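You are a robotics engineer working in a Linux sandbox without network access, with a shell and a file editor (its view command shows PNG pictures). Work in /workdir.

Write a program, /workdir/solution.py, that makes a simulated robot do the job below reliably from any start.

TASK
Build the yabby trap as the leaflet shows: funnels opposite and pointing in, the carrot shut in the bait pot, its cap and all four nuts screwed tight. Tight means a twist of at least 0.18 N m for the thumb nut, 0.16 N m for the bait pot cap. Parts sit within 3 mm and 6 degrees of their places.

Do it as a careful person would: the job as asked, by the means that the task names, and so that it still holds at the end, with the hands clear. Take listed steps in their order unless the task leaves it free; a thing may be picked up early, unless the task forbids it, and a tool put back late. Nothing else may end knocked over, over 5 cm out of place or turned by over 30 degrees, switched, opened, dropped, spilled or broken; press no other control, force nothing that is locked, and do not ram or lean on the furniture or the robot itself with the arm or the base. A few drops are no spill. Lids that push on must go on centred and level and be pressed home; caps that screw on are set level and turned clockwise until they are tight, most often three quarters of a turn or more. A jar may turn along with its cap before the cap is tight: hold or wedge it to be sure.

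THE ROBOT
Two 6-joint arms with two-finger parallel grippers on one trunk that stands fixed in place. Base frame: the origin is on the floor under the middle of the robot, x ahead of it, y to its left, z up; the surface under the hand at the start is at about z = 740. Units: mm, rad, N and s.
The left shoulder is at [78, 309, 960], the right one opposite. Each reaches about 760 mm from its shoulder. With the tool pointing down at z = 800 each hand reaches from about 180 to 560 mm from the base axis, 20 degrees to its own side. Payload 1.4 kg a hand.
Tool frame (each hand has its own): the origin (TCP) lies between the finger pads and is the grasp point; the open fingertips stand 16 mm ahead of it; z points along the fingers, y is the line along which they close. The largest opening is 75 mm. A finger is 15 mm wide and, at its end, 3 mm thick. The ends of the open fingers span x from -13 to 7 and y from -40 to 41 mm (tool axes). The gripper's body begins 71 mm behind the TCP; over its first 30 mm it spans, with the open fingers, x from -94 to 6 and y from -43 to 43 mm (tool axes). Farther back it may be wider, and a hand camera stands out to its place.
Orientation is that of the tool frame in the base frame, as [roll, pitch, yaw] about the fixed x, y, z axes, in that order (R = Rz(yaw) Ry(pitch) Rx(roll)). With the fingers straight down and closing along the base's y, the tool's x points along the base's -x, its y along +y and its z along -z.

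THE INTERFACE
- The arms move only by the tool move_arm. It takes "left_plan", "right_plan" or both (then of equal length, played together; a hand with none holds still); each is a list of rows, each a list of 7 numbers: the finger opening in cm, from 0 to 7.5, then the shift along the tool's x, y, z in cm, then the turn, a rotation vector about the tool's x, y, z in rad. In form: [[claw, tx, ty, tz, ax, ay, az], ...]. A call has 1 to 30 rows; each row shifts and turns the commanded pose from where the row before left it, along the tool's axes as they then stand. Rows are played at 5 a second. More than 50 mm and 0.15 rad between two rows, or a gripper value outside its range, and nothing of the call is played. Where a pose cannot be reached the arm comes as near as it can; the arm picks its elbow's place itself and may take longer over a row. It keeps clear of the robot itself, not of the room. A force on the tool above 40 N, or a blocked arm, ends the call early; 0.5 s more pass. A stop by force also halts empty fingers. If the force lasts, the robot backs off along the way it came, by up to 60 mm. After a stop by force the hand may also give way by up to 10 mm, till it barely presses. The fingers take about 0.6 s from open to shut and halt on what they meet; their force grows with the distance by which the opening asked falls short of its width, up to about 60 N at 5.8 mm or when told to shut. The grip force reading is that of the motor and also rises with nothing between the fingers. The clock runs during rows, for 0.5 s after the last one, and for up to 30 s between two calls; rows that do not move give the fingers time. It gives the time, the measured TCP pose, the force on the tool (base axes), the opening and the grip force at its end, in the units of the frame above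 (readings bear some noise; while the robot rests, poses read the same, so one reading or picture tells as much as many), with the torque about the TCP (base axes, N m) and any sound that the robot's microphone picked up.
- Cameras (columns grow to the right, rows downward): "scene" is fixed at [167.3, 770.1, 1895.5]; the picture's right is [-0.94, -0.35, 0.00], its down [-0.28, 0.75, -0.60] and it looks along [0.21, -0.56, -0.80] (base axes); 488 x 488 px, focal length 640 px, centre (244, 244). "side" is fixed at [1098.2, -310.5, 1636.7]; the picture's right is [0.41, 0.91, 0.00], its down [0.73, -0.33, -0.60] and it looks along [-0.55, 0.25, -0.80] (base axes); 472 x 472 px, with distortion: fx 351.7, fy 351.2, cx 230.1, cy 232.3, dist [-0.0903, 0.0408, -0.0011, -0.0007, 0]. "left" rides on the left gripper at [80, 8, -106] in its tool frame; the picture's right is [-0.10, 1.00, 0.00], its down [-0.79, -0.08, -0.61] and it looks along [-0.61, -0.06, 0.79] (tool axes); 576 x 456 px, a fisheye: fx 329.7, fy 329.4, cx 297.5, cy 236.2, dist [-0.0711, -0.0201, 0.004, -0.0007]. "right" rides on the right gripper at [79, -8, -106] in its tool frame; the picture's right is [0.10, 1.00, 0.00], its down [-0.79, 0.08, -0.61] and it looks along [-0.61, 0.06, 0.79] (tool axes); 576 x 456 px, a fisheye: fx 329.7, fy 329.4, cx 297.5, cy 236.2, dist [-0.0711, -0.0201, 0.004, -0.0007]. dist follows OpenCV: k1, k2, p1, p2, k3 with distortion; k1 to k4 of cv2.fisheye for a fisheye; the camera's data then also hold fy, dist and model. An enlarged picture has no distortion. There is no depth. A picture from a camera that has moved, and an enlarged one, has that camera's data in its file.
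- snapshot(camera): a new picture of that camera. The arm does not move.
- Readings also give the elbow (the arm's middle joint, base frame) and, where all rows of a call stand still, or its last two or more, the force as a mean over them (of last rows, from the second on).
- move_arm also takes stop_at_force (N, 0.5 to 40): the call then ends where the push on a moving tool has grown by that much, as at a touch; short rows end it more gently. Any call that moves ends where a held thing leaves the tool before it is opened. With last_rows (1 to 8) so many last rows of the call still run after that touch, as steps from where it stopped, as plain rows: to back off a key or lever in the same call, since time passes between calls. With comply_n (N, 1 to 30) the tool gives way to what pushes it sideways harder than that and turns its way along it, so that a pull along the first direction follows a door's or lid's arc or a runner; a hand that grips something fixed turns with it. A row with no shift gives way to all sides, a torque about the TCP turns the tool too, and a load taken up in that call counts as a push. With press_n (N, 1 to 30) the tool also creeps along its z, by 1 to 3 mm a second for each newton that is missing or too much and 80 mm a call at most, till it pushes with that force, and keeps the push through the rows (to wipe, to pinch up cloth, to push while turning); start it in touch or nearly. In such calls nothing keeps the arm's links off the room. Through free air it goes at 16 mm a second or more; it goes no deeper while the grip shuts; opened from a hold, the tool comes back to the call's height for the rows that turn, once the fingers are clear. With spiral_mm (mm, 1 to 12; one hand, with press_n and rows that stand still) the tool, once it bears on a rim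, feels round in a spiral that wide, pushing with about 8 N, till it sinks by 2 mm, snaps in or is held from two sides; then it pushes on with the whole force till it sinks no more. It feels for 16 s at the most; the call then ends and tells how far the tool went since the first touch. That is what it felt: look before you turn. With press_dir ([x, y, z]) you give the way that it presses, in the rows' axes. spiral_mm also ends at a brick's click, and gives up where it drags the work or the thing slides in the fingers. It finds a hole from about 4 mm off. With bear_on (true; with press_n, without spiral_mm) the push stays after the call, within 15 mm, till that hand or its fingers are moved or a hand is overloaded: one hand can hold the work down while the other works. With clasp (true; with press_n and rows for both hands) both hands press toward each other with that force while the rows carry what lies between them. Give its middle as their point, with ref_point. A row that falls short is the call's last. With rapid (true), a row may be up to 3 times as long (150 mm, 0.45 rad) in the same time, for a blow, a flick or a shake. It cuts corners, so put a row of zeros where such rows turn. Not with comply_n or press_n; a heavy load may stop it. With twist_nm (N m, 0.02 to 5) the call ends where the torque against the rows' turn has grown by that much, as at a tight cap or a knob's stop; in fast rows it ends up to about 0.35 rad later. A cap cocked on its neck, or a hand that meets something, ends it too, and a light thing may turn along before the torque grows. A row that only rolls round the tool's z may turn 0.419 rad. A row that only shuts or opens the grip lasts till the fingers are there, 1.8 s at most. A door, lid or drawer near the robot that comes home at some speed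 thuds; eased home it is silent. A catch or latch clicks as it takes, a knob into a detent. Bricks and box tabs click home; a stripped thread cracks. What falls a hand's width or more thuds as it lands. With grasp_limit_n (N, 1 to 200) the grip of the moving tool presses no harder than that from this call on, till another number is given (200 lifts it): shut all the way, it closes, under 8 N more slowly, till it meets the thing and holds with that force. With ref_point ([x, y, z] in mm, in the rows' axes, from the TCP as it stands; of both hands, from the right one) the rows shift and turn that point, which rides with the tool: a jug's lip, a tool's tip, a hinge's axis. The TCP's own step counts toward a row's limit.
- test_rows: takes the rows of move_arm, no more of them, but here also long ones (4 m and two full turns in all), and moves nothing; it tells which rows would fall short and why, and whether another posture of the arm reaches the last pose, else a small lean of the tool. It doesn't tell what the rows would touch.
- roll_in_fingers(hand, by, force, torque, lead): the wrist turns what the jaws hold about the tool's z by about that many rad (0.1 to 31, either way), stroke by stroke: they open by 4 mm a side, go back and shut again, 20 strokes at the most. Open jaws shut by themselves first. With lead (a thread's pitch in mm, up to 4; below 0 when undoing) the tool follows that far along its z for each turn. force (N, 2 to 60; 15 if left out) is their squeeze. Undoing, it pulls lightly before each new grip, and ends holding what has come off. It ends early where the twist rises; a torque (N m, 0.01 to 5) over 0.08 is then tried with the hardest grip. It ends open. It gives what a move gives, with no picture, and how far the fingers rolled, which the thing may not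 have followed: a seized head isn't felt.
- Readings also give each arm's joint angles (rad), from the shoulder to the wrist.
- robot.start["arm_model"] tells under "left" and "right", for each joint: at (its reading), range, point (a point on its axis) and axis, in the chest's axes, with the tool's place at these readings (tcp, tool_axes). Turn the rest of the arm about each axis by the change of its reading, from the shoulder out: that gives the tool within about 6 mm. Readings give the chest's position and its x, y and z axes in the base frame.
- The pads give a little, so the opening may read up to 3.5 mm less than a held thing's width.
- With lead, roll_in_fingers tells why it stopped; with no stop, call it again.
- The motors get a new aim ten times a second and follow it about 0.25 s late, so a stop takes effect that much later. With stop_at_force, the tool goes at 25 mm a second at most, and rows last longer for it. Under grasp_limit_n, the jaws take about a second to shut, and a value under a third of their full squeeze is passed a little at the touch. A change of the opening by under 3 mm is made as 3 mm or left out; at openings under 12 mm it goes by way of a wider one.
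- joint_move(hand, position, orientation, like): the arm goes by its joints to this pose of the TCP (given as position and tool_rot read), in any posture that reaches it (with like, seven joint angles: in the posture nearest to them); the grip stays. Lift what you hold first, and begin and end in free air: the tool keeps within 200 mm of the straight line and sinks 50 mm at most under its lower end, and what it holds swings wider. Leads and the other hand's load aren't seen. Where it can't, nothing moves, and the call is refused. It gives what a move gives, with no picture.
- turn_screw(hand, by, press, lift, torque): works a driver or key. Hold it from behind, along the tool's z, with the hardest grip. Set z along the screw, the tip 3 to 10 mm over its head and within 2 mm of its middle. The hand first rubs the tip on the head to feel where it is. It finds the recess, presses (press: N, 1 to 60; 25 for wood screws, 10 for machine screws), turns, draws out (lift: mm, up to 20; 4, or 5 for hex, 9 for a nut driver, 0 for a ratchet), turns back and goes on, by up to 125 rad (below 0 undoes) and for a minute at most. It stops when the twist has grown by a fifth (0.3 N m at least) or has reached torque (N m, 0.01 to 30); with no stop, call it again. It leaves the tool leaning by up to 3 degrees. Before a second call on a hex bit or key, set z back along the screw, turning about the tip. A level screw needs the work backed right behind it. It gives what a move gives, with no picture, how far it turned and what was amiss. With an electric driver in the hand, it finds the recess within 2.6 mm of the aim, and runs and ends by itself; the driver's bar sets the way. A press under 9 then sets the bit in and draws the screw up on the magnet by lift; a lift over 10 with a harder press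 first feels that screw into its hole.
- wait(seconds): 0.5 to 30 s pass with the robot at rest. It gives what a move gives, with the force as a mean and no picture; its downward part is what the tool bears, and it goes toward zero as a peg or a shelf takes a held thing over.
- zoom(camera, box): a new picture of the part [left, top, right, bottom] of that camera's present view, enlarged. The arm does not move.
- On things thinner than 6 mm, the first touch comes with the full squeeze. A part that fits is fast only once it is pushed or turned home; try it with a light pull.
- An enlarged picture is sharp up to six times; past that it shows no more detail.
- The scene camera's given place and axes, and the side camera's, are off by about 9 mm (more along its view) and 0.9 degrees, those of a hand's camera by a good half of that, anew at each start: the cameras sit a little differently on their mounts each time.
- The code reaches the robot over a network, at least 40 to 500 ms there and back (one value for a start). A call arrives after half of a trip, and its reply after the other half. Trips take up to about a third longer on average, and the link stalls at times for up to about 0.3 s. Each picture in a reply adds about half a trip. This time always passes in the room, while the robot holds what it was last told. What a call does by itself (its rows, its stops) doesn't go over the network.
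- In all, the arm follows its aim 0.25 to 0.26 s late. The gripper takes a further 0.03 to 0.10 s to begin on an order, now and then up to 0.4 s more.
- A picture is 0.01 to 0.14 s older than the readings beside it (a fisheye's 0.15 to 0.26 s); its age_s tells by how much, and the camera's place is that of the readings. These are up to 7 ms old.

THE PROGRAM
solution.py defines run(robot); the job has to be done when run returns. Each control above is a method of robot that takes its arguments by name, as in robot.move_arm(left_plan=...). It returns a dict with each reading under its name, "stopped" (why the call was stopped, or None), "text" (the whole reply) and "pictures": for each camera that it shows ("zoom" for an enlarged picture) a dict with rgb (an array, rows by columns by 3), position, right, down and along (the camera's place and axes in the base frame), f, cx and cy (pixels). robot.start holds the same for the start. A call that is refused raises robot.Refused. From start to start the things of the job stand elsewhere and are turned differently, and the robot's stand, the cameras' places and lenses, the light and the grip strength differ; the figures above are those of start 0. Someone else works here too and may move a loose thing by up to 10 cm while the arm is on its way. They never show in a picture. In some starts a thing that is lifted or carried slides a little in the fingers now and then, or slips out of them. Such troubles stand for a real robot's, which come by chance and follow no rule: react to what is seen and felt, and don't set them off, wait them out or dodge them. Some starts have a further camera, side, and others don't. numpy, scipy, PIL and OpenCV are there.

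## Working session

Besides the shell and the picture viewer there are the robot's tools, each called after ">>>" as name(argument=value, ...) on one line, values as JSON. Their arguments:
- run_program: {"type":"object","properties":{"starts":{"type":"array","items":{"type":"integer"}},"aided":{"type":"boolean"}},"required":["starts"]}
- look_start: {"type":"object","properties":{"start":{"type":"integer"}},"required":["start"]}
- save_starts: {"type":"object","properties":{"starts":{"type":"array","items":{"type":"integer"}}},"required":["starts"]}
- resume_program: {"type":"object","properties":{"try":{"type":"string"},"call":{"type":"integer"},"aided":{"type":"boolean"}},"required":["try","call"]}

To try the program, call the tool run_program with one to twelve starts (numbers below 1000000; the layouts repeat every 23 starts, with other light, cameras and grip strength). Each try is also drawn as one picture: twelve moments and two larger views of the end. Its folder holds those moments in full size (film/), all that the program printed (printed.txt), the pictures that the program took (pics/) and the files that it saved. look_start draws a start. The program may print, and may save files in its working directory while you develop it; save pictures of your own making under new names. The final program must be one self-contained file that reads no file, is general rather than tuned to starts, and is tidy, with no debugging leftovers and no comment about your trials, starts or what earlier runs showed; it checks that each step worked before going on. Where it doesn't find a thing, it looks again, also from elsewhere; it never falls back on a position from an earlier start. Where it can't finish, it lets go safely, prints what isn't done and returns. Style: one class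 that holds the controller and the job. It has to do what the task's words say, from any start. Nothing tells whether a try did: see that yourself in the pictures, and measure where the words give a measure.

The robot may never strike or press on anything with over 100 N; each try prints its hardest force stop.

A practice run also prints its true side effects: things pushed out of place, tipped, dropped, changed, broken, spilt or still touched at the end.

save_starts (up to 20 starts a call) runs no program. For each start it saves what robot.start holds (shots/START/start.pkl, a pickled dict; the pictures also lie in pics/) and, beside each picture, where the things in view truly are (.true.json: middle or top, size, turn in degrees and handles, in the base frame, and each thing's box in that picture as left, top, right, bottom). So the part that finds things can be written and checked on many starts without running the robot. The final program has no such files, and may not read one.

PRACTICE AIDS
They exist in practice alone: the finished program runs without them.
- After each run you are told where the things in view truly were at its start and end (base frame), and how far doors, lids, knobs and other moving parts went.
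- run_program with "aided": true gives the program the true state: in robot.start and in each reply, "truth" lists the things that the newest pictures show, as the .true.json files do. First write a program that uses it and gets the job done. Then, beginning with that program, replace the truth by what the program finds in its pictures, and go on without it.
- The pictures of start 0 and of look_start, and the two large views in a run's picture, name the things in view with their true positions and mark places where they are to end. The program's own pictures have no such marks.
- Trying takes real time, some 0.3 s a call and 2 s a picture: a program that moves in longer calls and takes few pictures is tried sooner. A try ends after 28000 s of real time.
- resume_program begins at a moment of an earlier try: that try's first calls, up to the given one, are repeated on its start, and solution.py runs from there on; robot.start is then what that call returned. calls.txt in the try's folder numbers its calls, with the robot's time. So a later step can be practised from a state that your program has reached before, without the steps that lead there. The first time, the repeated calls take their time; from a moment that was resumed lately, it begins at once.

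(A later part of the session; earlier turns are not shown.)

View /workdir/v/z.png

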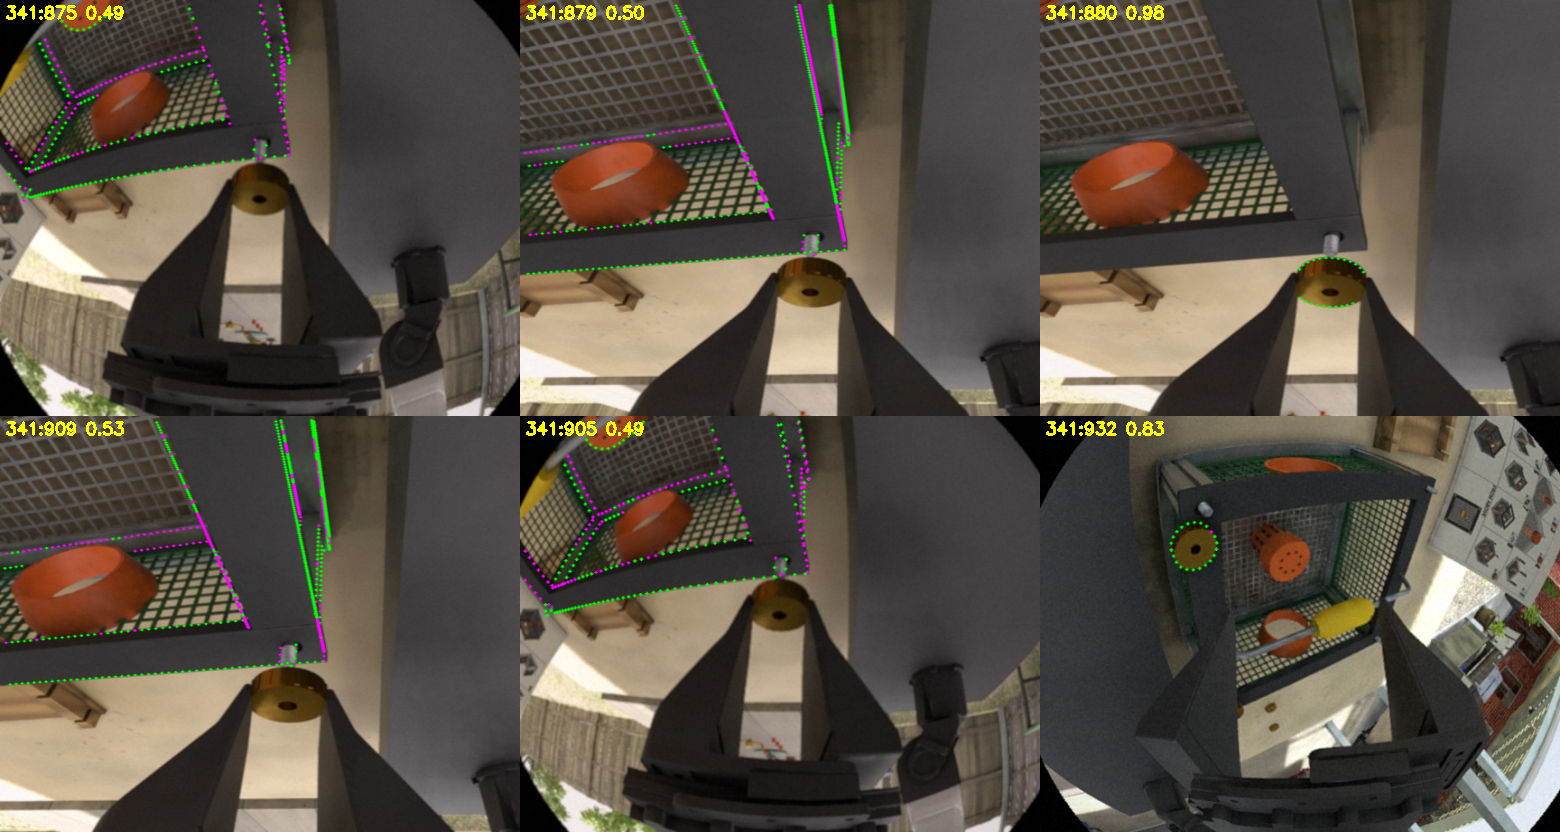

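```bash
cd /workdir; wc -l src/*.py; cat src/f_fit.py
```

```text
   537 src/a_geometry.py
   379 src/b_vision.py
   462 src/c_core.py
   203 src/d_find.py
   277 src/e_handle.py
   270 src/f_fit.py
   146 src/g_job.py
  2274 total

    # -------------------------------------------------------------- fitting parts

    def misses(self, part, goal):
        """How far the leading points of a part are from their places at a goal."""
        return carry(self.pose(part), part.shape.leading) - carry(goal, part.shape.leading)

    def seat_at(self, part, height):
        """The pose of a part over its seat, at a height above the table."""
        return self.pose(self.base) @ shift(z=height - part.seat[2, 3]) @ part.seat

    def over_seat(self, part, within):
        return part.seat is not None and length(self.misses(part, self.seat_at(part, 0))[:, :2]).max() < within

    def put_in_seat(self, part):
        self.rebase(part, self.base, part.seat, [0.004, 0.004, 0.004, 0.5, 0.5, 3])
        self.loosen(self.base, NUDGE)

    def light_push(self, hand, point):
        """The force that lets a point of the tool sink clearly when nothing bears it."""
        turning = self.giving(hand, self.arms[hand].joints, (0, 0, 1), point)
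        return np.clip(11 / (turning ** 2 @ STIFFNESS), 2, 5)

    def wiggle(self, hand, goal, radius, swing=0.0, harder=0.0, turn=0.0, **options):
        """Circles, swings or turns the load about a pose while pressing it straight down; gives its misses."""
        part, time = self.arms[hand].load, np.linspace(0, 1, 29)[1:] if radius else np.ones(1)
        size = np.minimum(1, np.minimum(4 * time, 3 * (1 - time)))
        across, along = size * np.cos(6 * PI * time), size * np.sin(6 * PI * time)
        sunk = min(self.misses(part, goal)[:, 2].mean(), 0)
        yaws = swing * size * np.sin(10 * PI * time) + turn * time
        poses = shift(radius * across, radius * along, sunk) @ goal @ spin(2, yaws)
        path, point = self.reach(hand, self.holding_at(hand, poses))[0], part.local[:3, 3]
        forces = (self.light_push(hand, point) + harder) * np.c_[-along / 4, across / 4, -np.ones(len(time))]
        self.follow(hand, path, free=False, push=self.giving(hand, path, forces, point), **options)
        return self.misses(part, goal)

    def tap_in(self, hand, goal):
        """Sets the load down again and again, each time where its way in most likely is; tells whether it sank in."""
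        part, lead, tops = self.arms[hand].load, np.zeros(2), [-2.0]
        places = np.mgrid[-5:5.1:0.5, -5:5.1:0.5].reshape(2, -1).T
        chances = (1 + (length(places) / 3) ** 2) ** -2

        def catches(offsets):
            return np.exp(-(length(offsets) / 1.3) ** 4)

        for tap in range(12):
            top, target = np.median(tops), places[(catches(places[:, None] - places) @ chances).argmax()]
            aim, lifted = shift(*target + lead) @ goal, shift(*self.misses(part, goal)[0, :2], top + 4) @ goal
            hop = np.vstack([[lifted], shift(z=top + np.array([4.5, 4.5, 2.5, 0.5, -1])) @ aim])
            self.follow(hand, self.reach(hand, self.holding_at(hand, hop))[0], rest=0, free=False)
            self.wiggle(hand, aim, 0)
            miss = self.misses(part, goal)[0]
            if top - 4 < miss[2] and (miss[2] < top - 0.7 or not tap):
                self.wiggle(hand, shift(*miss[:2]) @ goal, 2)
            *aside, depth = self.misses(part, goal)[0]
            if depth < top - 3.5:
                return length(aside) < 6
            tops.append(depth)
            lead = np.clip(lead + (target - miss[:2]) / 2, -3, 3)
            chances *= 1 - 0.9 * catches(places - miss[:2])
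        return False

    def rock_in(self, hand, goal, witness):
        """Rocks a wide load on its seat until all its leading points sink in; the other hand's camera may check it."""
        part = self.arms[hand].load
        self.slide(hand, self.holding_at(hand, shift(z=-2) @ goal), step=4, free=False)
        for radius in (0, 2, 3.5, 5):
            if self.wiggle(hand, goal, radius, 0.7 * radius / length(part.shape.leading).max())[:, 2].max() < -4.5:
                break
        self.aim_at(hand, goal, witness)
        miss = self.misses(part, self.seat_at(part, SEATS[part.kind].contact))
        return miss[:, 2].max() < -4.5 and length(miss[:, :2]).max() < 6

    def thread_on(self, hand, goal):
        """Gives the cap its first turn; tells whether it then stands a light pull, and else turns it back."""
        part = self.arms[hand].load
        turn, point = np.diff(self.sweep(hand, goal, THREADS["cap"].grasp))[0], part.local[:3, 3]
        self.slide(hand, self.holding_at(hand, shift(z=-2) @ goal), step=4, free=False)
        self.wiggle(hand, goal, 1.5)
        self.grip(hand, 0.0, grasp_limit_n=25)
        self.wiggle(hand, goal, 1.0, turn=turn, twist_nm=0.25)
        path = [self.reach(hand, shift(z=1) @ self.tool(hand))[0]] * 2
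        self.follow(hand, path, free=False, push=self.giving(hand, path, (0, 0, self.light_push(hand, point)), point))
        if self.misses(part, goal)[0, 2] < 2:
            return True
        yaw = turn / 2 + wrap(heading(inverse(goal) @ self.pose(part)) - turn / 2)
        self.turn(hand, shift(z=8) @ goal, inverse(part.local), (yaw, 0))
        return False

    def aim_at(self, hand, goal, cameras):
        """Measures the load and what is built round its goal; tells whether the load was seen."""
        part = self.arms[hand].load
        around = carry(goal, part.shape.leading)[:, None] + np.array(list(itertools.product((-20, 20), repeat=3)))
        seen = False
        for camera in cameras:
            picture = self.picture(camera)
            self.track(picture, self.base, NUDGE)
            if seen:
                self.measure(picture, part)
            else:
                seen = self.track(picture, part, SLIDE, inverse(part.local) @ shift(*PAD[0]))
            for points in around:
                picture = self.close_up(camera, points)
                self.measure(picture, self.base)
                seen = self.measure(picture, part) or seen
        return seen

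    def lower(self, hand, goal):
        """Lets a load that has found its way sink to its goal, in short steps so that it cannot bind hard."""
        part = self.arms[hand].load
        for _ in range(10):
            above = self.misses(part, goal)[:, 2].mean()
            step = shift(z=max(above - 25, 0)) @ goal
            path = self.reach(hand, self.holding_at(hand, between(shift(z=above) @ goal, step, 3)))[0]
            self.follow(hand, path, free=False, push=self.giving(hand, path, (0, 0, -1.5), part.local[:3, 3]))
            if above < 25:
                break
            if self.misses(part, step)[:, 2].mean() > 5:
                self.wiggle(hand, step, 1.5)

    def insert(self, hand):
        """Feels the load into its seat on the base."""
        part, cameras = self.arms[hand].load, [hand]
        contact, home = SEATS[part.kind].contact, part.seat[2, 3]
        wide = len(part.shape.leading) > 1
        above, *below = self.holding_at(hand, np.array([self.seat_at(part, z) for z in (contact + 25, contact, home)]))
        self.go(hand, above, *below)
        if wide and self.view(OTHER[hand], (part, self.base), self.seat_at(part, contact)[:3, 3], (200, 450), below):
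            cameras.insert(0, OTHER[hand])
        self.aim_at(hand, self.seat_at(part, contact + 12), cameras[:1])
        for _ in range(4):
            self.settle(hand, self.holding_at(hand, self.seat_at(part, contact + 11)), 3)
            self.aim_at(hand, self.seat_at(part, contact), cameras)
            goal = self.seat_at(part, contact)
            feel_in = self.thread_on if part.kind == "cap" else self.tap_in
            if self.rock_in(hand, goal, cameras[:-1]) if wide else feel_in(hand, goal):
                break
            lift = 12 - self.misses(part, goal)[:, 2].min()
            self.slide(hand, shift(z=lift) @ self.tool(hand), step=8, rest=0, free=False)
        else:
            raise Setback(f"the {part.kind} did not go in")
        if part.kind == "carrot":
            self.settle(hand, self.holding_at(hand, self.seat_at(part, home)), 3)
        elif part.kind != "cap":
            self.press_home(hand)
        self.leave_in_seat(hand)

    def press_home(self, hand):
        """Takes a load that has found its way down to its seat; a post has to be turned into its square socket."""
        part = self.arms[hand].load
        goal, post = self.pose(self.base) @ part.seat, part.kind == "post"
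        self.grip(hand, 0.0, grasp_limit_n=14)
        self.lower(hand, goal)
        for radius in (1.5, 3) if post else (0, 1.5, 3):
            if self.wiggle(hand, goal, radius, 0.02 * radius * post, 2.0)[:, 2].max() < 2:
                return

    def press_again(self, part):
        """Takes hold of a part that stands too high and works it home."""
        goal = self.pose(self.base) @ part.seat
        choice = self.choose_grasp(part, HOLDS[part.kind], goal[None], 0)
        if choice is not None:
            hand = choice.hand
            self.take(part, choice)
            self.slide(hand, self.holding_at(hand, shift(z=8 + self.misses(part, goal)[:, 2].max()) @ goal), step=4)
            self.aim_at(hand, self.pose(part), [hand])
            self.press_home(hand)
            self.leave_in_seat(hand)

    def leave_in_seat(self, hand):
        self.put_in_seat(self.arms[hand].load)
        self.release(hand)

    def turn(self, hand, axis, grasp, yaws, sink=0.0, step=0.12, **options):
        """Turns the tool about an upright axis from one yaw to another while it sinks."""
        parts = np.linspace(0, 1, int(abs(yaws[1] - yaws[0]) / step) + 2)[1:]
        poses = axis @ shift(z=-sink * parts) @ spin(2, yaws[0] + (yaws[1] - yaws[0]) * parts) @ grasp
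        return self.follow(hand, self.reach(hand, poses)[0], free=False, **options)

    def sweep(self, hand, axis, grasp):
        """The first and last yaw of the longest clockwise turn that a hand can make about an upright axis."""
        yaws = np.arange(PI, -3 * PI, -0.05)
        good = np.r_[False, self.reach(hand, axis @ spin(2, yaws) @ grasp)[1] > 0.12, False]
        runs = np.flatnonzero(np.diff(good)).reshape(-1, 2) - [0, 1]
        return max(yaws[runs], default=np.zeros(2), key=lambda ends: ends[0] - ends[1])

    def stands_twist(self, hand, torque):
        """Twists the gripped part clockwise by the wrist's spring; tells whether it stands a torque in N mm."""
        self.grip(hand, 0.0, grasp_limit_n=200)
        for _ in range(7):
            before = self.tool(hand)
            joints, margin = self.reach(hand, before @ spin(2, torque / STIFFNESS[5] + 0.02))
            if margin < 0.02 or self.follow(hand, [joints], free=False):
                break
            if twist(inverse(before) @ self.tool(hand))[2] < 0.02:
                return True
        return False

    def screw(self, part):
        """Turns a part on its thread, stroke by stroke, until it is tight."""
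        thread, hold, grasp = THREADS[part.kind], HOLDS[part.kind], THREADS[part.kind].grasp
        sweeps = {side: self.sweep(side, self.pose(part), grasp) for side in SIDE}
        hand = max(SIDE, key=lambda side: np.ptp(sweeps[side]) - out_from(side, self.pose(part)) / 300
                   - length((self.tool(side) - self.pose(part))[:3, 3]) / 500)
        arm, (first, last) = self.arms[hand], sweeps[hand]
        if first - last < 1:
            raise Setback(f"the {part.kind} is out of reach for turning")
        arm.claw, arm.hold = hold.opening, hold
        self.go(hand, self.pose(part) @ shift(z=22) @ spin(2, first) @ grasp, self.pose(part) @ spin(2, last) @ grasp)
        for stroke in range(24):
            self.get_in_step(hand)
            picture = self.picture(hand)
            self.track(picture, self.base, NUDGE)
            self.measure(picture, part)
            self.settle(hand, self.pose(part) @ spin(2, first) @ grasp, 2.5)
            self.grip(hand, 0.0, grasp_limit_n=25)
            if abs(arm.gap - hold.width) > 4:
                self.release(hand)
                raise Setback(f"the fingers missed the {part.kind}")
            held, wrist = inverse(self.pose(part)) @ self.tool(hand), arm.joints[5]
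            yaw = first + wrap(heading(held @ DOWN) - first)
            off = carry(inverse(grasp) @ spin(2, -yaw) @ held, PAD)[0] - PAD[0]
            stopped = self.turn(hand, self.pose(part), grasp @ shift(off[0], 0, off[2]), (yaw, last),
                                thread.pitch * (yaw - last) / 2 / PI + 1.5, twist_nm=0.2)
            tight = stopped and stroke > 0 and self.stands_twist(hand, thread.tight)
            part.local = part.local @ shift(z=-thread.pitch * abs(arm.joints[5] - wrist) / 2 / PI)
            self.loosen(part, [0, 0, 0, 0, 0, 0.3 * thread.pitch])
            if tight:
                self.release(hand)
                return
            yaw = last + wrap(heading(inverse(self.pose(part)) @ self.tool(hand) @ DOWN) - last - 2) + 2
            self.grip(hand, hold.opening)
            self.turn(hand, self.pose(part) @ shift(z=3), grasp, (yaw, first), step=0.25, rapid=True)
        raise Setback(f"the {part.kind} does not get tight")

    def see_in_seat(self, hand, part):
        """Measures a part on the base; a post is sought anew, as it may have turned on its rod."""
        picture = self.picture(hand)
        if not self.track(picture, self.base, NUDGE):
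            return False
        if part.kind == "carrot":
            return pot_is_filled(picture, self.relation(self.cameras[hand], self.base)[0])
        if part.kind != "post":
            return self.track(picture, part, STRAY)
        picture, trials = self.close_up(hand, self.outline(part)), []
        self.measure(picture, self.base)
        for turn in (-PI / 6, PI / 6, 0):
            self.rebase(part, self.base, part.seat @ shift(z=3) @ spin(2, turn), ON_ROD)
            trials.append((proof(self.match(picture, part), part.kind), turn))
        merit, turn = max(trials)
        part.local = part.local @ spin(2, turn)
        return merit > 0.58 and self.measure(picture, part)

    def height_over_seat(self, part):
        """Measures how far a part stands over its last place; one that is not seen there is lost."""
        middle = self.outline(part).mean(0)
        hands = sorted(SIDE, key=lambda hand: length(self.tool(hand)[:3, 3] - middle), reverse="wall" in part.kind)
        height = None
        for attempt, hand in enumerate(hands * 3):
            if (attempt < 2 or self.view(hand, (part, self.base), middle, (170, 350))) and self.see_in_seat(hand, part):
                off = inverse(part.seat) @ part.local
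                height = off[2, 3] + SEATS[part.kind].sinks
                if part.kind == "post" and abs(wrap(heading(off), PI / 2)) > 0.15:
                    height = max(height, SOCKET_DEPTH)
                if height < 2.5 or attempt > 1:
                    break
        if height is None:
            part.parent, part.local = None, self.pose(part)
            raise self.lose(part, "is not seen in its seat")
        return height
```

```bash
cd /workdir; cat src/g_job.py; grep -n "HOLDS" -A28 src/a_geometry.py | head -120
```

```text
    # -------------------------------------------------------------- the steps of the leaflet

    def site_costs(self, sites, spare):
        """How badly poses of the base suit the work; infinite where they leave less than some mm to spare."""
        corners, funnels = sites[:, None] @ CORNERS, SEATS["funnel wall"]
        walls = shift(z=funnels.rise) @ sites[:, None] @ funnels.places[:, 0]
        front = corners[..., 0, 3].min(1)
        slack = np.min([UPRIGHT_REACH - np.min([out_from(hand, corners) for hand in SIDE], 0).max(1),
                        front - 180,
                        100 * self.reach("left", walls[:, :1] @ WALL_HOLD.grasps)[1].max(1) - 12,
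                        100 * self.reach("right", walls[:, 1:] @ HOLDS["take wall"].grasps)[1].max(1) - 8], 0)
        overhang = np.maximum(-self.table_depth[cell_of(corners[..., :3, 3])].min(1), 0)
        costs = 12 / (slack.clip(0) + 2) + np.maximum(213 - front, 0) / 6 + overhang / 25
        return np.where((slack >= spare) & (overhang < 70 - spare), costs, np.inf)

    def place_base(self):
        """Draws the base to where an upright hand can turn every thread and the walls can be put in."""
        x, y, yaw = np.mgrid[300:336:5, -72:73:6, -0.2:0.21:0.04].reshape(3, -1)
        sites = on_table(x, y, yaw)
        for spare, limit in ((0, 3), (0, 7), (-3, 12), (-6, 20)):
            if self.site_costs(self.pose(self.base)[None], spare)[0] < limit:
                return
            costs = self.site_costs(sites, 6) + np.abs(yaw)
            self.haul(self.base, HOLDS["base"], sites[np.isfinite(costs)], costs[np.isfinite(costs)])
        raise Setback("the base does not stay where it is needed")

    def draw_rim_nearer(self, rim):
        pose = self.pose(rim)
        x, y = np.mgrid[-260:-39:20, -100:101:20].reshape(2, -1)
        goals = shift(x, y) @ pose
        out = np.min([out_from(hand, goals) for hand in SIDE], 0)
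        costs = np.hypot(x, 2 * y) / 200 + np.maximum(out - 560, 0) / 25
        costs += np.maximum(-self.table_depth[cell_of((goals[:, None] @ CORNERS)[..., :3, 3])].min(1), 0) / 10
        self.haul(rim, HOLDS["wire"], goals, costs)

    def fetch(self, kind):
        """Picks a part of a kind and gives it a free seat, such that the others can follow."""
        seating = SEATS[kind]
        parts = [part for part in self.parts if part.kind == kind]
        places = [place for place in seating.places
                  if not any(part.done and length(part.seat[:3, 3] - place[0, :3, 3]) < 20 for part in parts)]
        parts = [part for part in parts if not part.done]
        hold = HOLDS["upright cap" if kind == "cap" else kind]
        for _ in range(3):
            self.recheck()
            base = self.pose(self.base)
            choices = [[self.choose_grasp(part, hold, base @ place, seating.rise) for place in places] for part in parts]
            costs = np.array([[choice.cost if choice else 99 for choice in row] for row in choices])
            row, column = min(zip(*linear_sum_assignment(costs)), key=lambda pair: costs[pair])
            part, choice = parts[row], choices[row][column]
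            if choice is None and "wall" in kind:
                choice = self.choose_hand_over(part, base @ places[column], seating.rise)
            if choice is not None:
                break
            near = min(out_from(hand, self.pose(part)) for hand in SIDE) < UPRIGHT_REACH
            if kind == "rim":
                self.draw_rim_nearer(part)
            elif "wall" in kind or not self.set_aside(part, base[None], shared=near):
                raise Setback(f"the {kind} is out of reach")
        else:
            raise Setback(f"the {kind} cannot be brought to its seat")
        self.pick(part, choice)
        part.seat = inverse(base) @ choice.goal
        if kind == "cap":
            grasp = THREADS[kind].grasp
            part.seat = part.seat @ spin(2, self.sweep(choice.hand, choice.goal, grasp)[0]) @ grasp @ inverse(choice.grasp)
        return part

    def mount(self, kind):
        """Brings one more part of a kind home, or goes on with one that is under way."""
        under_way = [part for part in self.parts if part.kind == kind and part.seat is not None and not part.done]
        part = under_way[0] if under_way else self.fetch(kind)
        hand = self.holder(part)
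        if hand and self.arms[hand].hold is HOLDS["give wall"]:
            self.hand_over(hand)
            hand = OTHER[hand]
        if hand:
            self.insert(hand)
        elif self.height_over_seat(part) > 3.5 and kind not in THREADS:
            self.press_again(part)
        if kind in THREADS:
            self.screw(part)
        height = self.height_over_seat(part)
        if height > 3.5:
            raise Setback(f"the {kind} stands {height:.0f} mm too high")
        if kind != "carrot":
            self.base.shape = joined(self.base.shape, part.shape, shift(z=-SEATS[kind].sinks) @ part.seat)
        part.done = True

    def recover(self):
        """After a setback, frees the hands and looks for what is lost."""
        for hand, arm in self.arms.items():
            if arm.load is None:
                if arm.claw == 0:
                    self.grip(hand, arm.hold.opening, grasp_limit_n=200)
                away = self.tool(hand) @ shift(z=-BACK_OFF)
                if self.room_check(hand)(self.true_joints(hand)) < 20 and self.reach(hand, away)[1] > 0:
                    self.slide(hand, away)
            elif self.over_seat(arm.load, 40):
                clear = self.seat_at(arm.load, SEATS[arm.load.kind].contact + 25)
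                self.grip(hand, 0.0, grasp_limit_n=arm.hold.squeeze)
                self.slide(hand, shift(z=max(-self.misses(arm.load, clear)[:, 2].mean(), 0)) @ self.tool(hand))
        self.search()
        for hand, arm in self.arms.items():
            if arm.load is not None and arm.load.seat is None:
                self.put_away(hand)

    def persist(self, step, *arguments):
        """Takes a step, and takes it again after setbacks."""
        for attempt in range(8):
            try:
                if attempt:
                    self.recover()
                return step(*arguments)
            except Setback as setback:
                last = setback
                print(f"Setback: {setback}.")
        raise last

    def withdraw(self):
        """Leaves what the hands hold on the table and takes them out of the way."""
        for hand, arm in self.arms.items():
            try:
                if arm.load is not None:
                    self.put_away(hand)
                self.rest(hand)
            except Setback as setback:
                print(f"The {hand} hand is not clear: {setback}.")

    def build(self):
        try:
            self.persist(self.survey)
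            self.persist(self.place_base)
            for kind in SEATS:
                while any(part.kind == kind and not part.done for part in self.parts):
                    self.persist(self.mount, kind)
            print("The trap is built.")
        except Setback as setback:
            left = [part.kind for part in self.parts if part.kind in SEATS and not part.done]
            print(f"Stopped because {setback}. Not done: {', '.join(left)}.")
        self.withdraw()


def run(robot):
    TrapBuilder(robot).build()
514:HOLDS = {"nut": hold(grasps([(0, 10, 0), (0, 12.2, 0.3)], ALL_ROUND, TILTS, 0), 24, 48, 35),
515-         "cap": hold(grasps([(0, 17, 0)], ALL_ROUND, TILTS, 0), 51, 75, 35),
516-         "upright cap": hold(grasps([(0, 17, 0)], ALL_ROUND, [0], 0), 51, 75, 35),
517-         "carrot": hold(grasps([(0, 45, 0)], ALL_ROUND, TILTS, 0), 28, 54, 35, 20),
518-         "post": hold(grasps([(0, 80, 0), (0, 95, 0.2), (0, 105, 0.5)], ALL_ROUND[::6], np.r_[TILTS, 0.98, 1.08], 0.45),
519-                      22, 48, 30),
520-         "mesh wall": WALL_HOLD, "funnel wall": WALL_HOLD,
521-         "give wall": hold(grasps([(-70, WALL_PINCH, 0)], BOTH_WAYS, TILTS[4:5], 0), 3, 26, 45),
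522-         "take wall": hold(grasps([(-50, WALL_PINCH, 0)], BOTH_WAYS, TILTS[5:6], 0), 3, 30, 0),
523-         "rim": hold(grasps([(x, GRIP_HEIGHT, abs(x) / 60) for x in (0, -10)], BOTH_WAYS, TILTS[:6], 0.2,
524-                            np.radians(np.arange(-50, 51, 10))), 25, 48, 30),
525-         "wire": hold(grasps([(x, GRIP_HEIGHT - 1, 0) for x in (-60, -80)], BOTH_WAYS, TILTS, 0.5), 5, 34, 0),
526-         "base": hold(grasps([(0, 36, 0)], ALL_ROUND, TILTS, 0.5), 43, 75, 0, clear_of=SHAPES["base"].solids[1:])}
527-ANY_TILT = np.radians(np.arange(-180, 180, 2.5))
528:RIGHTING = {kind: hold(grasps([(0, height, 0)], BOTH_WAYS, ANY_TILT), HOLDS[kind].width, HOLDS[kind].opening, 35,
529:                       HOLDS[kind].squeeze) for kind, height in (("carrot", 35), ("post", 80))}
530-MIDDLE = np.eye(4)[None]
531-# In the leaflet's order.  The rim's handle runs along the funnel walls.
532-SEATS = {"carrot": seats(MIDDLE, 20, ALL_ROUND, POT_TOP), "cap": seats(MIDDLE, 43, ALL_ROUND, POT_TOP, 5),
533-         "post": seats(CORNERS, SOCKET_FLOOR, ALL_ROUND[::6], ROD_TOP),
534-         "mesh wall": seats(SLOTS[1::2], 0, BOTH_WAYS, POST_TOP), "funnel wall": seats(SLOTS[::2], 0, [0], POST_TOP),
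535-         "rim": seats(MIDDLE, POST_TOP, BOTH_WAYS, ROD_TOP), "nut": seats(CORNERS, 135.5, ALL_ROUND, ROD_TOP, 5.5)}
536-THREADS = {"nut": SimpleNamespace(pitch=1.0, tight=360.0, grasp=grasps([(0, 11.5, 0)], [0], [0], 0)[0][0]),
537-           "cap": SimpleNamespace(pitch=4.0, tight=280.0, grasp=grasps([(0, 17, 0)], [0], [0], 0)[0][0])}
```

```bash
cd /workdir; cat src/e_handle.py
```

```text
    # -------------------------------------------------------------- taking and leaving parts

    def rest(self, hand):
        return self.travel(hand, shift(255, 390 * SIDE[hand], 1010) @ spin(1, -0.15) @ DOWN)

    def make_way(self, hand, tools):
        """Sends the other arm to rest if it stands near the hand's coming poses."""
        other = OTHER[hand]
        coming = self.balls(hand, self.reach(hand, np.array(tools))[0], rough_hand_balls(hand, 75))
        standing = self.balls(other, self.true_joints(other), rough_hand_balls(other, 75))
        if self.arms[other].load is None and room_to_balls(standing, coming).min() < 50:
            self.rest(other)

    def go(self, hand, goal, *then):
        """Travels to a pose, with the other arm out of the way."""
        self.make_way(hand, [goal, *then])
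        if not (self.travel(hand, goal) or self.rest(OTHER[hand]) and self.travel(hand, goal)):
            raise Setback(f"the {hand} arm found no way")

    def ease(self, hand, tools):
        """How comfortable the worst of a series of tool poses (first axis) is; negative if out of reach."""
        return np.minimum(self.reach(hand, tools)[1].min(0), 0.45)

    @staticmethod
    def stages(hold, tool):
        """The tool's poses for taking a part: near it, nearer, on it and lifted."""
        return np.array([tool @ shift(z=-BACK_OFF), tool @ shift(z=-BACK_OFF / 2), tool, shift(z=hold.lift) @ tool])

    def choose_grasp(self, part, hold, goals, rise, costs=0.0, hands=SIDE):
        """The best hand, grasp and goal for taking a part to one of some goals, or None."""
        taking = self.stages(hold, self.pose(part) @ hold.grasps)
        placed = goals[:, None] @ hold.grasps
        placing = np.array([placed, shift(z=rise) @ placed, placed @ shift(z=-BACK_OFF / 2)])
        choices = []
        for hand in hands:
            (at_part, part_ease), (at_goal, goal_ease) = self.reach(hand, taking), self.reach(hand, placing)
            part_ease, goal_ease = part_ease.min(0).clip(0, 0.45), goal_ease.min(0).clip(0, 0.45)
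            cost = (hold.costs + np.reshape(costs, (-1, 1)) + 0.05 / (part_ease + 0.03) + 0.1 / (goal_ease + 0.03)
                    + strain(at_part).max(0) + strain(at_goal).max(0))
            good = (part_ease > 0.02) & (goal_ease > 0.06) & above_table(hand, hold.opening, placed)
            good &= above_table(hand, hold.opening, taking[2]) & (np.where(good, cost, np.inf).argsort(0).argsort(0) < 4)
            room, found = self.room_check(hand, [part], hold.opening, grasping=True), 0
            for goal, grasp in np.argwhere(good)[np.argsort(cost[good])]:
                rooms = room(np.vstack([at_part[:, grasp], at_goal[:, goal, grasp]]))
                if rooms.min() > 1:
                    choices.append(SimpleNamespace(hand=hand, hold=hold, grasp=hold.grasps[grasp], goal=goals[goal],
                                                   cost=cost[goal, grasp] + 3 / rooms[:4].min() + 3 / rooms[4:].min()))
                    found += 1
                if found == 24:
                    break
        return min(choices, default=None, key=lambda choice: choice.cost)

    def settle(self, hand, goal, within=1.2, tries=2):
        """Slides to a pose until the pads stand there."""
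        for _ in range(tries):
            self.slide(hand, goal)
            if length(carry(self.tool(hand), PAD) - carry(goal, PAD))[0] < within:
                break

    def see(self, hand, part):
        """Measures a part in a close picture of it; from low down, glare takes the colour off a nut's top."""
        picture = self.close_up(hand, self.outline(part))
        return self.track(picture, part, STRAY) or part.kind == "nut" and hand in SIDE and self.measure(picture, part, 0.3)

    def view(self, hand, bodies, target, distances, keep_clear=()):
        """Takes a hand's camera to where it learns most about bodies, clear of some poses of the other hand."""
        other = OTHER[hand]
        tools, joints = self.viewpoints(hand, target, distances)
        for tool in keep_clear:
            coming = self.balls(other, self.reach(other, tool)[0], rough_hand_balls(other, 40))
            good = room_to_balls(coming, self.balls(hand, joints, rough_hand_balls(hand, 75))) > 25
            tools, joints = tools[good], joints[good]
        few = self.random.permutation(len(tools))[:45]
        merit = [sum(self.insight(hand, tools[k], body) for body in bodies)
                 - length((joints[k] - self.true_joints(hand)) * LEVERS) / 400 for k in few]
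        self.arms[hand].claw = 75.0
        return any(self.travel(hand, tools[k]) for k in few[np.argsort(merit)[::-1][:4]])

    def take(self, part, choice):
        """Closes a hand on a part, after a look from near it and another from between the fingers."""
        hand, hold, grasp = choice.hand, choice.hold, choice.grasp
        arm = self.arms[hand]
        arm.claw, arm.hold = hold.opening, hold
        self.go(hand, *self.stages(hold, self.pose(part) @ grasp))
        for _ in range(3):
            if not self.see(hand, part):
                raise self.lose(part, "is not where it was")
            off = twist(inverse(self.tool(hand)) @ self.pose(part) @ grasp)
            if length(off[3:] / [3, 2, 3]) < 1:
                break
            self.settle(hand, self.pose(part) @ grasp, 2)
        self.grip(hand, 0.0, grasp_limit_n=hold.squeeze)
        if abs(arm.gap - hold.width) > min(4, 0.6 * hold.width):
            raise self.lose(part, "was missed by the fingers")
        off = twist(inverse(self.tool(hand)) @ self.pose(part) @ grasp) * [0, 1, 0, 1, 0, 1]
        local = motion(off) @ inverse(grasp)
        self.rebase(part, arm.tool, local, [0.012, 0.025, 0.012, 1.2, 0.5, 1.2], inverse(local) @ shift(*PAD[0]))
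        arm.load = part

    def pick(self, part, choice):
        self.take(part, choice)
        self.slide(choice.hand, shift(z=choice.hold.lift) @ self.tool(choice.hand))

    def holder(self, part):
        return next((hand for hand, arm in self.arms.items() if arm.load is part), None)

    def holding_at(self, hand, pose):
        """The tool's pose that puts its load at a pose."""
        return pose @ inverse(self.arms[hand].load.local)

    def release(self, hand):
        """Stops pressing, opens the fingers and backs off as far as the joints allow."""
        arm = self.arms[hand]
        self.slide(hand, self.tool(hand), free=False, rest=0)
        arm.load = None
        self.grip(hand, arm.hold.opening, grasp_limit_n=200)
        arm.claw = min(arm.claw, arm.gap + 1)
        aways = self.tool(hand) @ shift(z=-BACK_OFF * np.array([1, 0.75, 0.5]))
        self.slide(hand, aways[np.minimum(self.reach(hand, aways)[1], 0).argmax()], step=18, rest=0)

    def leave_on_table(self, hand, doubt):
        """Lets go of a load that touches the table, and measures it where it comes to rest."""
        part = self.arms[hand].load
        pose, turn = self.pose(part), 1e-4 if part.kind in ROUND else doubt / 100
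        posture, yaw = np.eye(4), heading(pose)
        if pose[2, 2] < 0.5:
            posture, yaw, turn = tilted(part.kind, PI / 2), math.atan2(pose[1, 2], pose[0, 2]), 0.1
        place = on_table(*(pose @ inverse(posture))[:2, 3], yaw)
        self.rebase(part, None, place @ posture, [1e-4, 1e-4, turn, doubt, doubt, 0.05], inverse(posture))
        self.release(hand)
        if not self.see(hand, part):
            raise self.lose(part, "is not where it was left")

    def put_down(self, hand, spot):
        """Sets the load gently on a spot of the table."""
        part = self.arms[hand].load
        self.go(hand, self.holding_at(hand, shift(z=self.arms[hand].hold.lift) @ spot), self.holding_at(hand, spot))
        self.track(self.picture(hand), part, SLIDE, inverse(part.local) @ shift(*PAD[0]))
        self.slide(hand, self.holding_at(hand, shift(z=4) @ spot), step=8)
        path = self.reach(hand, self.holding_at(hand, shift(z=[2, 0]) @ spot))[0]
        self.follow(hand, path, free=False, push=self.giving(hand, path, (0, 0, -1 - part.shape.weight), PAD[0]))
        self.leave_on_table(hand, 3)

    def free_spots(self, part, keep_clear, turns=(0.0,), shared=False):
        """Good spots for a part on the table, off the poses that the base or the rim will pass, and their costs.

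        They lie in the reach of one hand or, if they are shared, of both.
        """
        pose, balls = self.pose(part), part.shape.balls[::len(part.shape.balls) // 120 + 1]
        least_depth, least_room = (-40, 20) if part.kind == "rim" else (45, 40)
        spots = on_table(*np.mgrid[0:720:20, -660:661:20].reshape(2, -1, 1), heading(pose) + np.array(turns))
        spots = spots.reshape(-1, 4, 4)
        depth = self.table_depth[cell_of(carry(spots, balls[:, :3]))].min(1)
        spots, depth = spots[depth > least_depth], depth[depth > least_depth]
        outs = [out_from(hand, spots) for hand in SIDE]
        out = np.max(outs, 0) - 150 if shared else np.min(outs, 0)
        solids = self.solids([part]) + [(way @ SQUARE[0], SQUARE[1]) for way in keep_clear]
        solids.append((keep_clear[-1] @ SQUARE[0], SQUARE[1] + least_room - 20))
        room = room_between(solids, carry_balls(spots, balls), 90.0)
        costs = (length(spots[:, :2, 3] - pose[:2, 3]) / 300 + np.maximum(np.abs(out - 310) - 70, 0) / 80
                 + ((90 - room) / 45) ** 2 + np.maximum(-depth, 0) / 20)
        best = [k for k in np.argsort(costs) if room[k] > least_room][:60 * len(turns):3]
        return spots[best], costs[best]

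    def put_away(self, hand):
        """Sets the load down on a free spot that suits the way it is held."""
        spots, costs = self.free_spots(self.arms[hand].load, self.pose(self.base)[None])
        spots = spots[:, None] @ spin(2, ALL_ROUND)
        joints, margin = self.reach(hand, self.holding_at(hand, spots))
        room = self.room_check(hand, grasping=True)(joints)
        costs = costs[:, None] + 0.3 / margin.clip(0.001, 0.45) + 20 / room.clip(0.1, 30)
        self.put_down(hand, spots[np.unravel_index(costs.argmin(), costs.shape)])

    def set_aside(self, part, keep_clear, shared=False):
        """Moves a part to a free spot within easy reach; tells whether there is a way to do so."""
        turns = np.arange(-2, 3) * (0.2 if part.kind == "rim" else 0.4)
        spots, costs = self.free_spots(part, keep_clear, turns, shared)
        for hold in (HOLDS[part.kind], by_the_tips(HOLDS[part.kind])) if len(spots) else ():
            choice = self.choose_grasp(part, hold, spots, hold.lift, costs)
            if choice is not None:
                self.pick(part, choice)
                self.put_down(choice.hand, choice.goal)
                return True
        return False

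    def turn_over(self, part):
        """Sets a lying part upright on whichever end suits the hand or, failing that, lays it down in a better place."""
        middle, tilts = TOPPLING[part.kind][1], np.array([*TOPPLING[part.kind][2], PI / 2])
        pose, hold = self.pose(part), RIGHTING[part.kind]
        spots, costs = (found[:8] for found in self.free_spots(part, self.pose(self.base)[None]))
        goals = (spots[:, None, None] @ spin(2, ALL_ROUND[::2, None]) @ [tilted(part.kind, tilt) for tilt in tilts])
        costs = np.broadcast_to(costs[:, None, None] + 10 * tilts, goals.shape[:3])
        choices = []
        for local in (pose, pose @ shift(z=2 * middle) @ spin(1, PI)):
            part.local = local
            choices.append((self.choose_grasp(part, hold, goals.reshape(-1, 4, 4), hold.lift, costs.ravel()), local))
        choice, part.local = min(choices, key=lambda pair: pair[0].cost if pair[0] else np.inf)
        if choice is None:
            raise Setback(f"the {part.kind} has toppled where it cannot be righted")
        self.pick(part, choice)
        self.put_down(choice.hand, choice.goal)

    def plan_haul(self, part, goals, costs):
        """The best way for the base or the rim to one of some goals, and the parts that have to go first."""
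        others = [other for other in self.parts if other.known and other is not part and other.parent is not self.base]
        balls = [carry_balls(self.pose(other), other.shape.balls[other.shape.balls[:, 2] < 25]) for other in others]
        start, best = self.pose(part), (np.inf, None, None)
        for k, bend in itertools.product(np.argsort(costs), (0.0, 0.25, 0.45)):
            if costs[k] > best[0]:
                break
            way = goals[k][:2, 3] - start[:2, 3]
            corner = shift(*way * [bend, -bend]) @ between(start, goals[k], 2)[0]
            poses = np.vstack([[start], between(start, corner, 10), between(corner, goals[k], 10)])
            cost, blockers = costs[k] + bend, []
            for other, filling in zip(others, balls):
                room = room_between([SQUARE], carry_balls(inverse(poses), filling), 60.0)
                touched = room.min() < min(12, room[0] - 2) or room[-1] < 12
                if other.kind in HOLDS and other.parent is None and other is not self.base:
                    blocks = touched or other.kind != "rim" and room[-1] < 55
                    blockers += [other] * bool(blocks)
                    cost += blocks * (3 if other.kind == "rim" else 0.5)
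                else:
                    cost += np.inf if touched else 3 / max(room[4:].min(), 3)
            if cost < best[0]:
                best = cost, poses, blockers
        if best[1] is None:
            raise Setback(f"there is no way to draw the {part.kind} nearer")
        return best[1:]

    def haul(self, part, hold, goals, costs):
        """Clears a way and draws the base or the rim over the table to one of some goals."""
        for _ in self.parts:
            self.recheck()
            poses, blockers = self.plan_haul(part, goals, costs)
            if not any(self.set_aside(blocker, poses) for blocker in blockers):
                break
        choice = self.choose_grasp(part, hold, poses[-1:], 0)
        if blockers or choice is None:
            raise Setback(f"the {part.kind} cannot be drawn nearer")
        hand, friction = choice.hand, 2.0
        self.make_way(hand, poses @ choice.grasp)
        self.take(part, choice)
        for count, place in enumerate([*poses[2::2], poses[-1], poses[-1]]):
            if count in (3, 6, 8):
                self.track(self.picture(hand), part, (0.002, 0.002, 0.02, 0.7, 0.7, 0.3))
            goal = self.holding_at(hand, place)
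            goal[2, 3] = self.tool(hand)[2, 3] + np.clip(goal[2, 3] - self.tool(hand)[2, 3], -3, 3)
            way = (goal - self.tool(hand))[:3, 3] * [1, 1, 0]
            if length(way) > 5:
                path = self.reach(hand, between(self.tool(hand), goal, 4))[0]
                way /= length(way)
                if self.follow(hand, path, rest=0, free=False, push=self.giving(hand, path, friction * way, PAD[0])):
                    break
                friction = np.clip(friction + 0.12 * (goal - self.tool(hand))[:3, 3] @ way, 0, 14)
        self.leave_on_table(hand, 8)

    def choose_hand_over(self, part, goals, rise):
        """How to pick a wall so that the other hand, which gets it turned round, can take it to one of some goals."""
        give, take, choices = HOLDS["give wall"], HOLDS["take wall"], []
        for giver, way in itertools.product(SIDE, (0, 1)):
            at_part = self.ease(giver, self.stages(give, self.pose(part) @ give.grasps[way]))
            at_goal = self.ease(OTHER[giver], np.array([goals, shift(z=rise) @ goals]) @ take.grasps[1 - way])
            choices.append(SimpleNamespace(hand=giver, hold=give, grasp=give.grasps[way], goal=goals[at_goal.argmax()],
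                                           cost=-min(at_part, at_goal.max())))
        return min((choice for choice in choices if choice.cost < -0.03), default=None, key=lambda choice: choice.cost)

    def hand_over(self, giver):
        """Passes a wall from hand to hand over the trap."""
        part, take, taker = self.arms[giver].load, HOLDS["take wall"], OTHER[giver]
        station = shift(200, 30 * SIDE[giver], TABLE + ROD_TOP + 25) @ spin(2, -1.31 * SIDE[giver])
        self.go(giver, station @ HOLDS["give wall"].grasps[0])
        if self.view(taker, [part], self.outline(part).mean(0), (200, 300)):
            self.track(self.picture(taker), part, SLIDE, inverse(part.local) @ shift(*PAD[0]))
        far_end = int(inverse(part.local)[0, 3] < 0)
        self.take(part, SimpleNamespace(hand=taker, hold=take, grasp=take.grasps[far_end]))
        self.release(giver)
```

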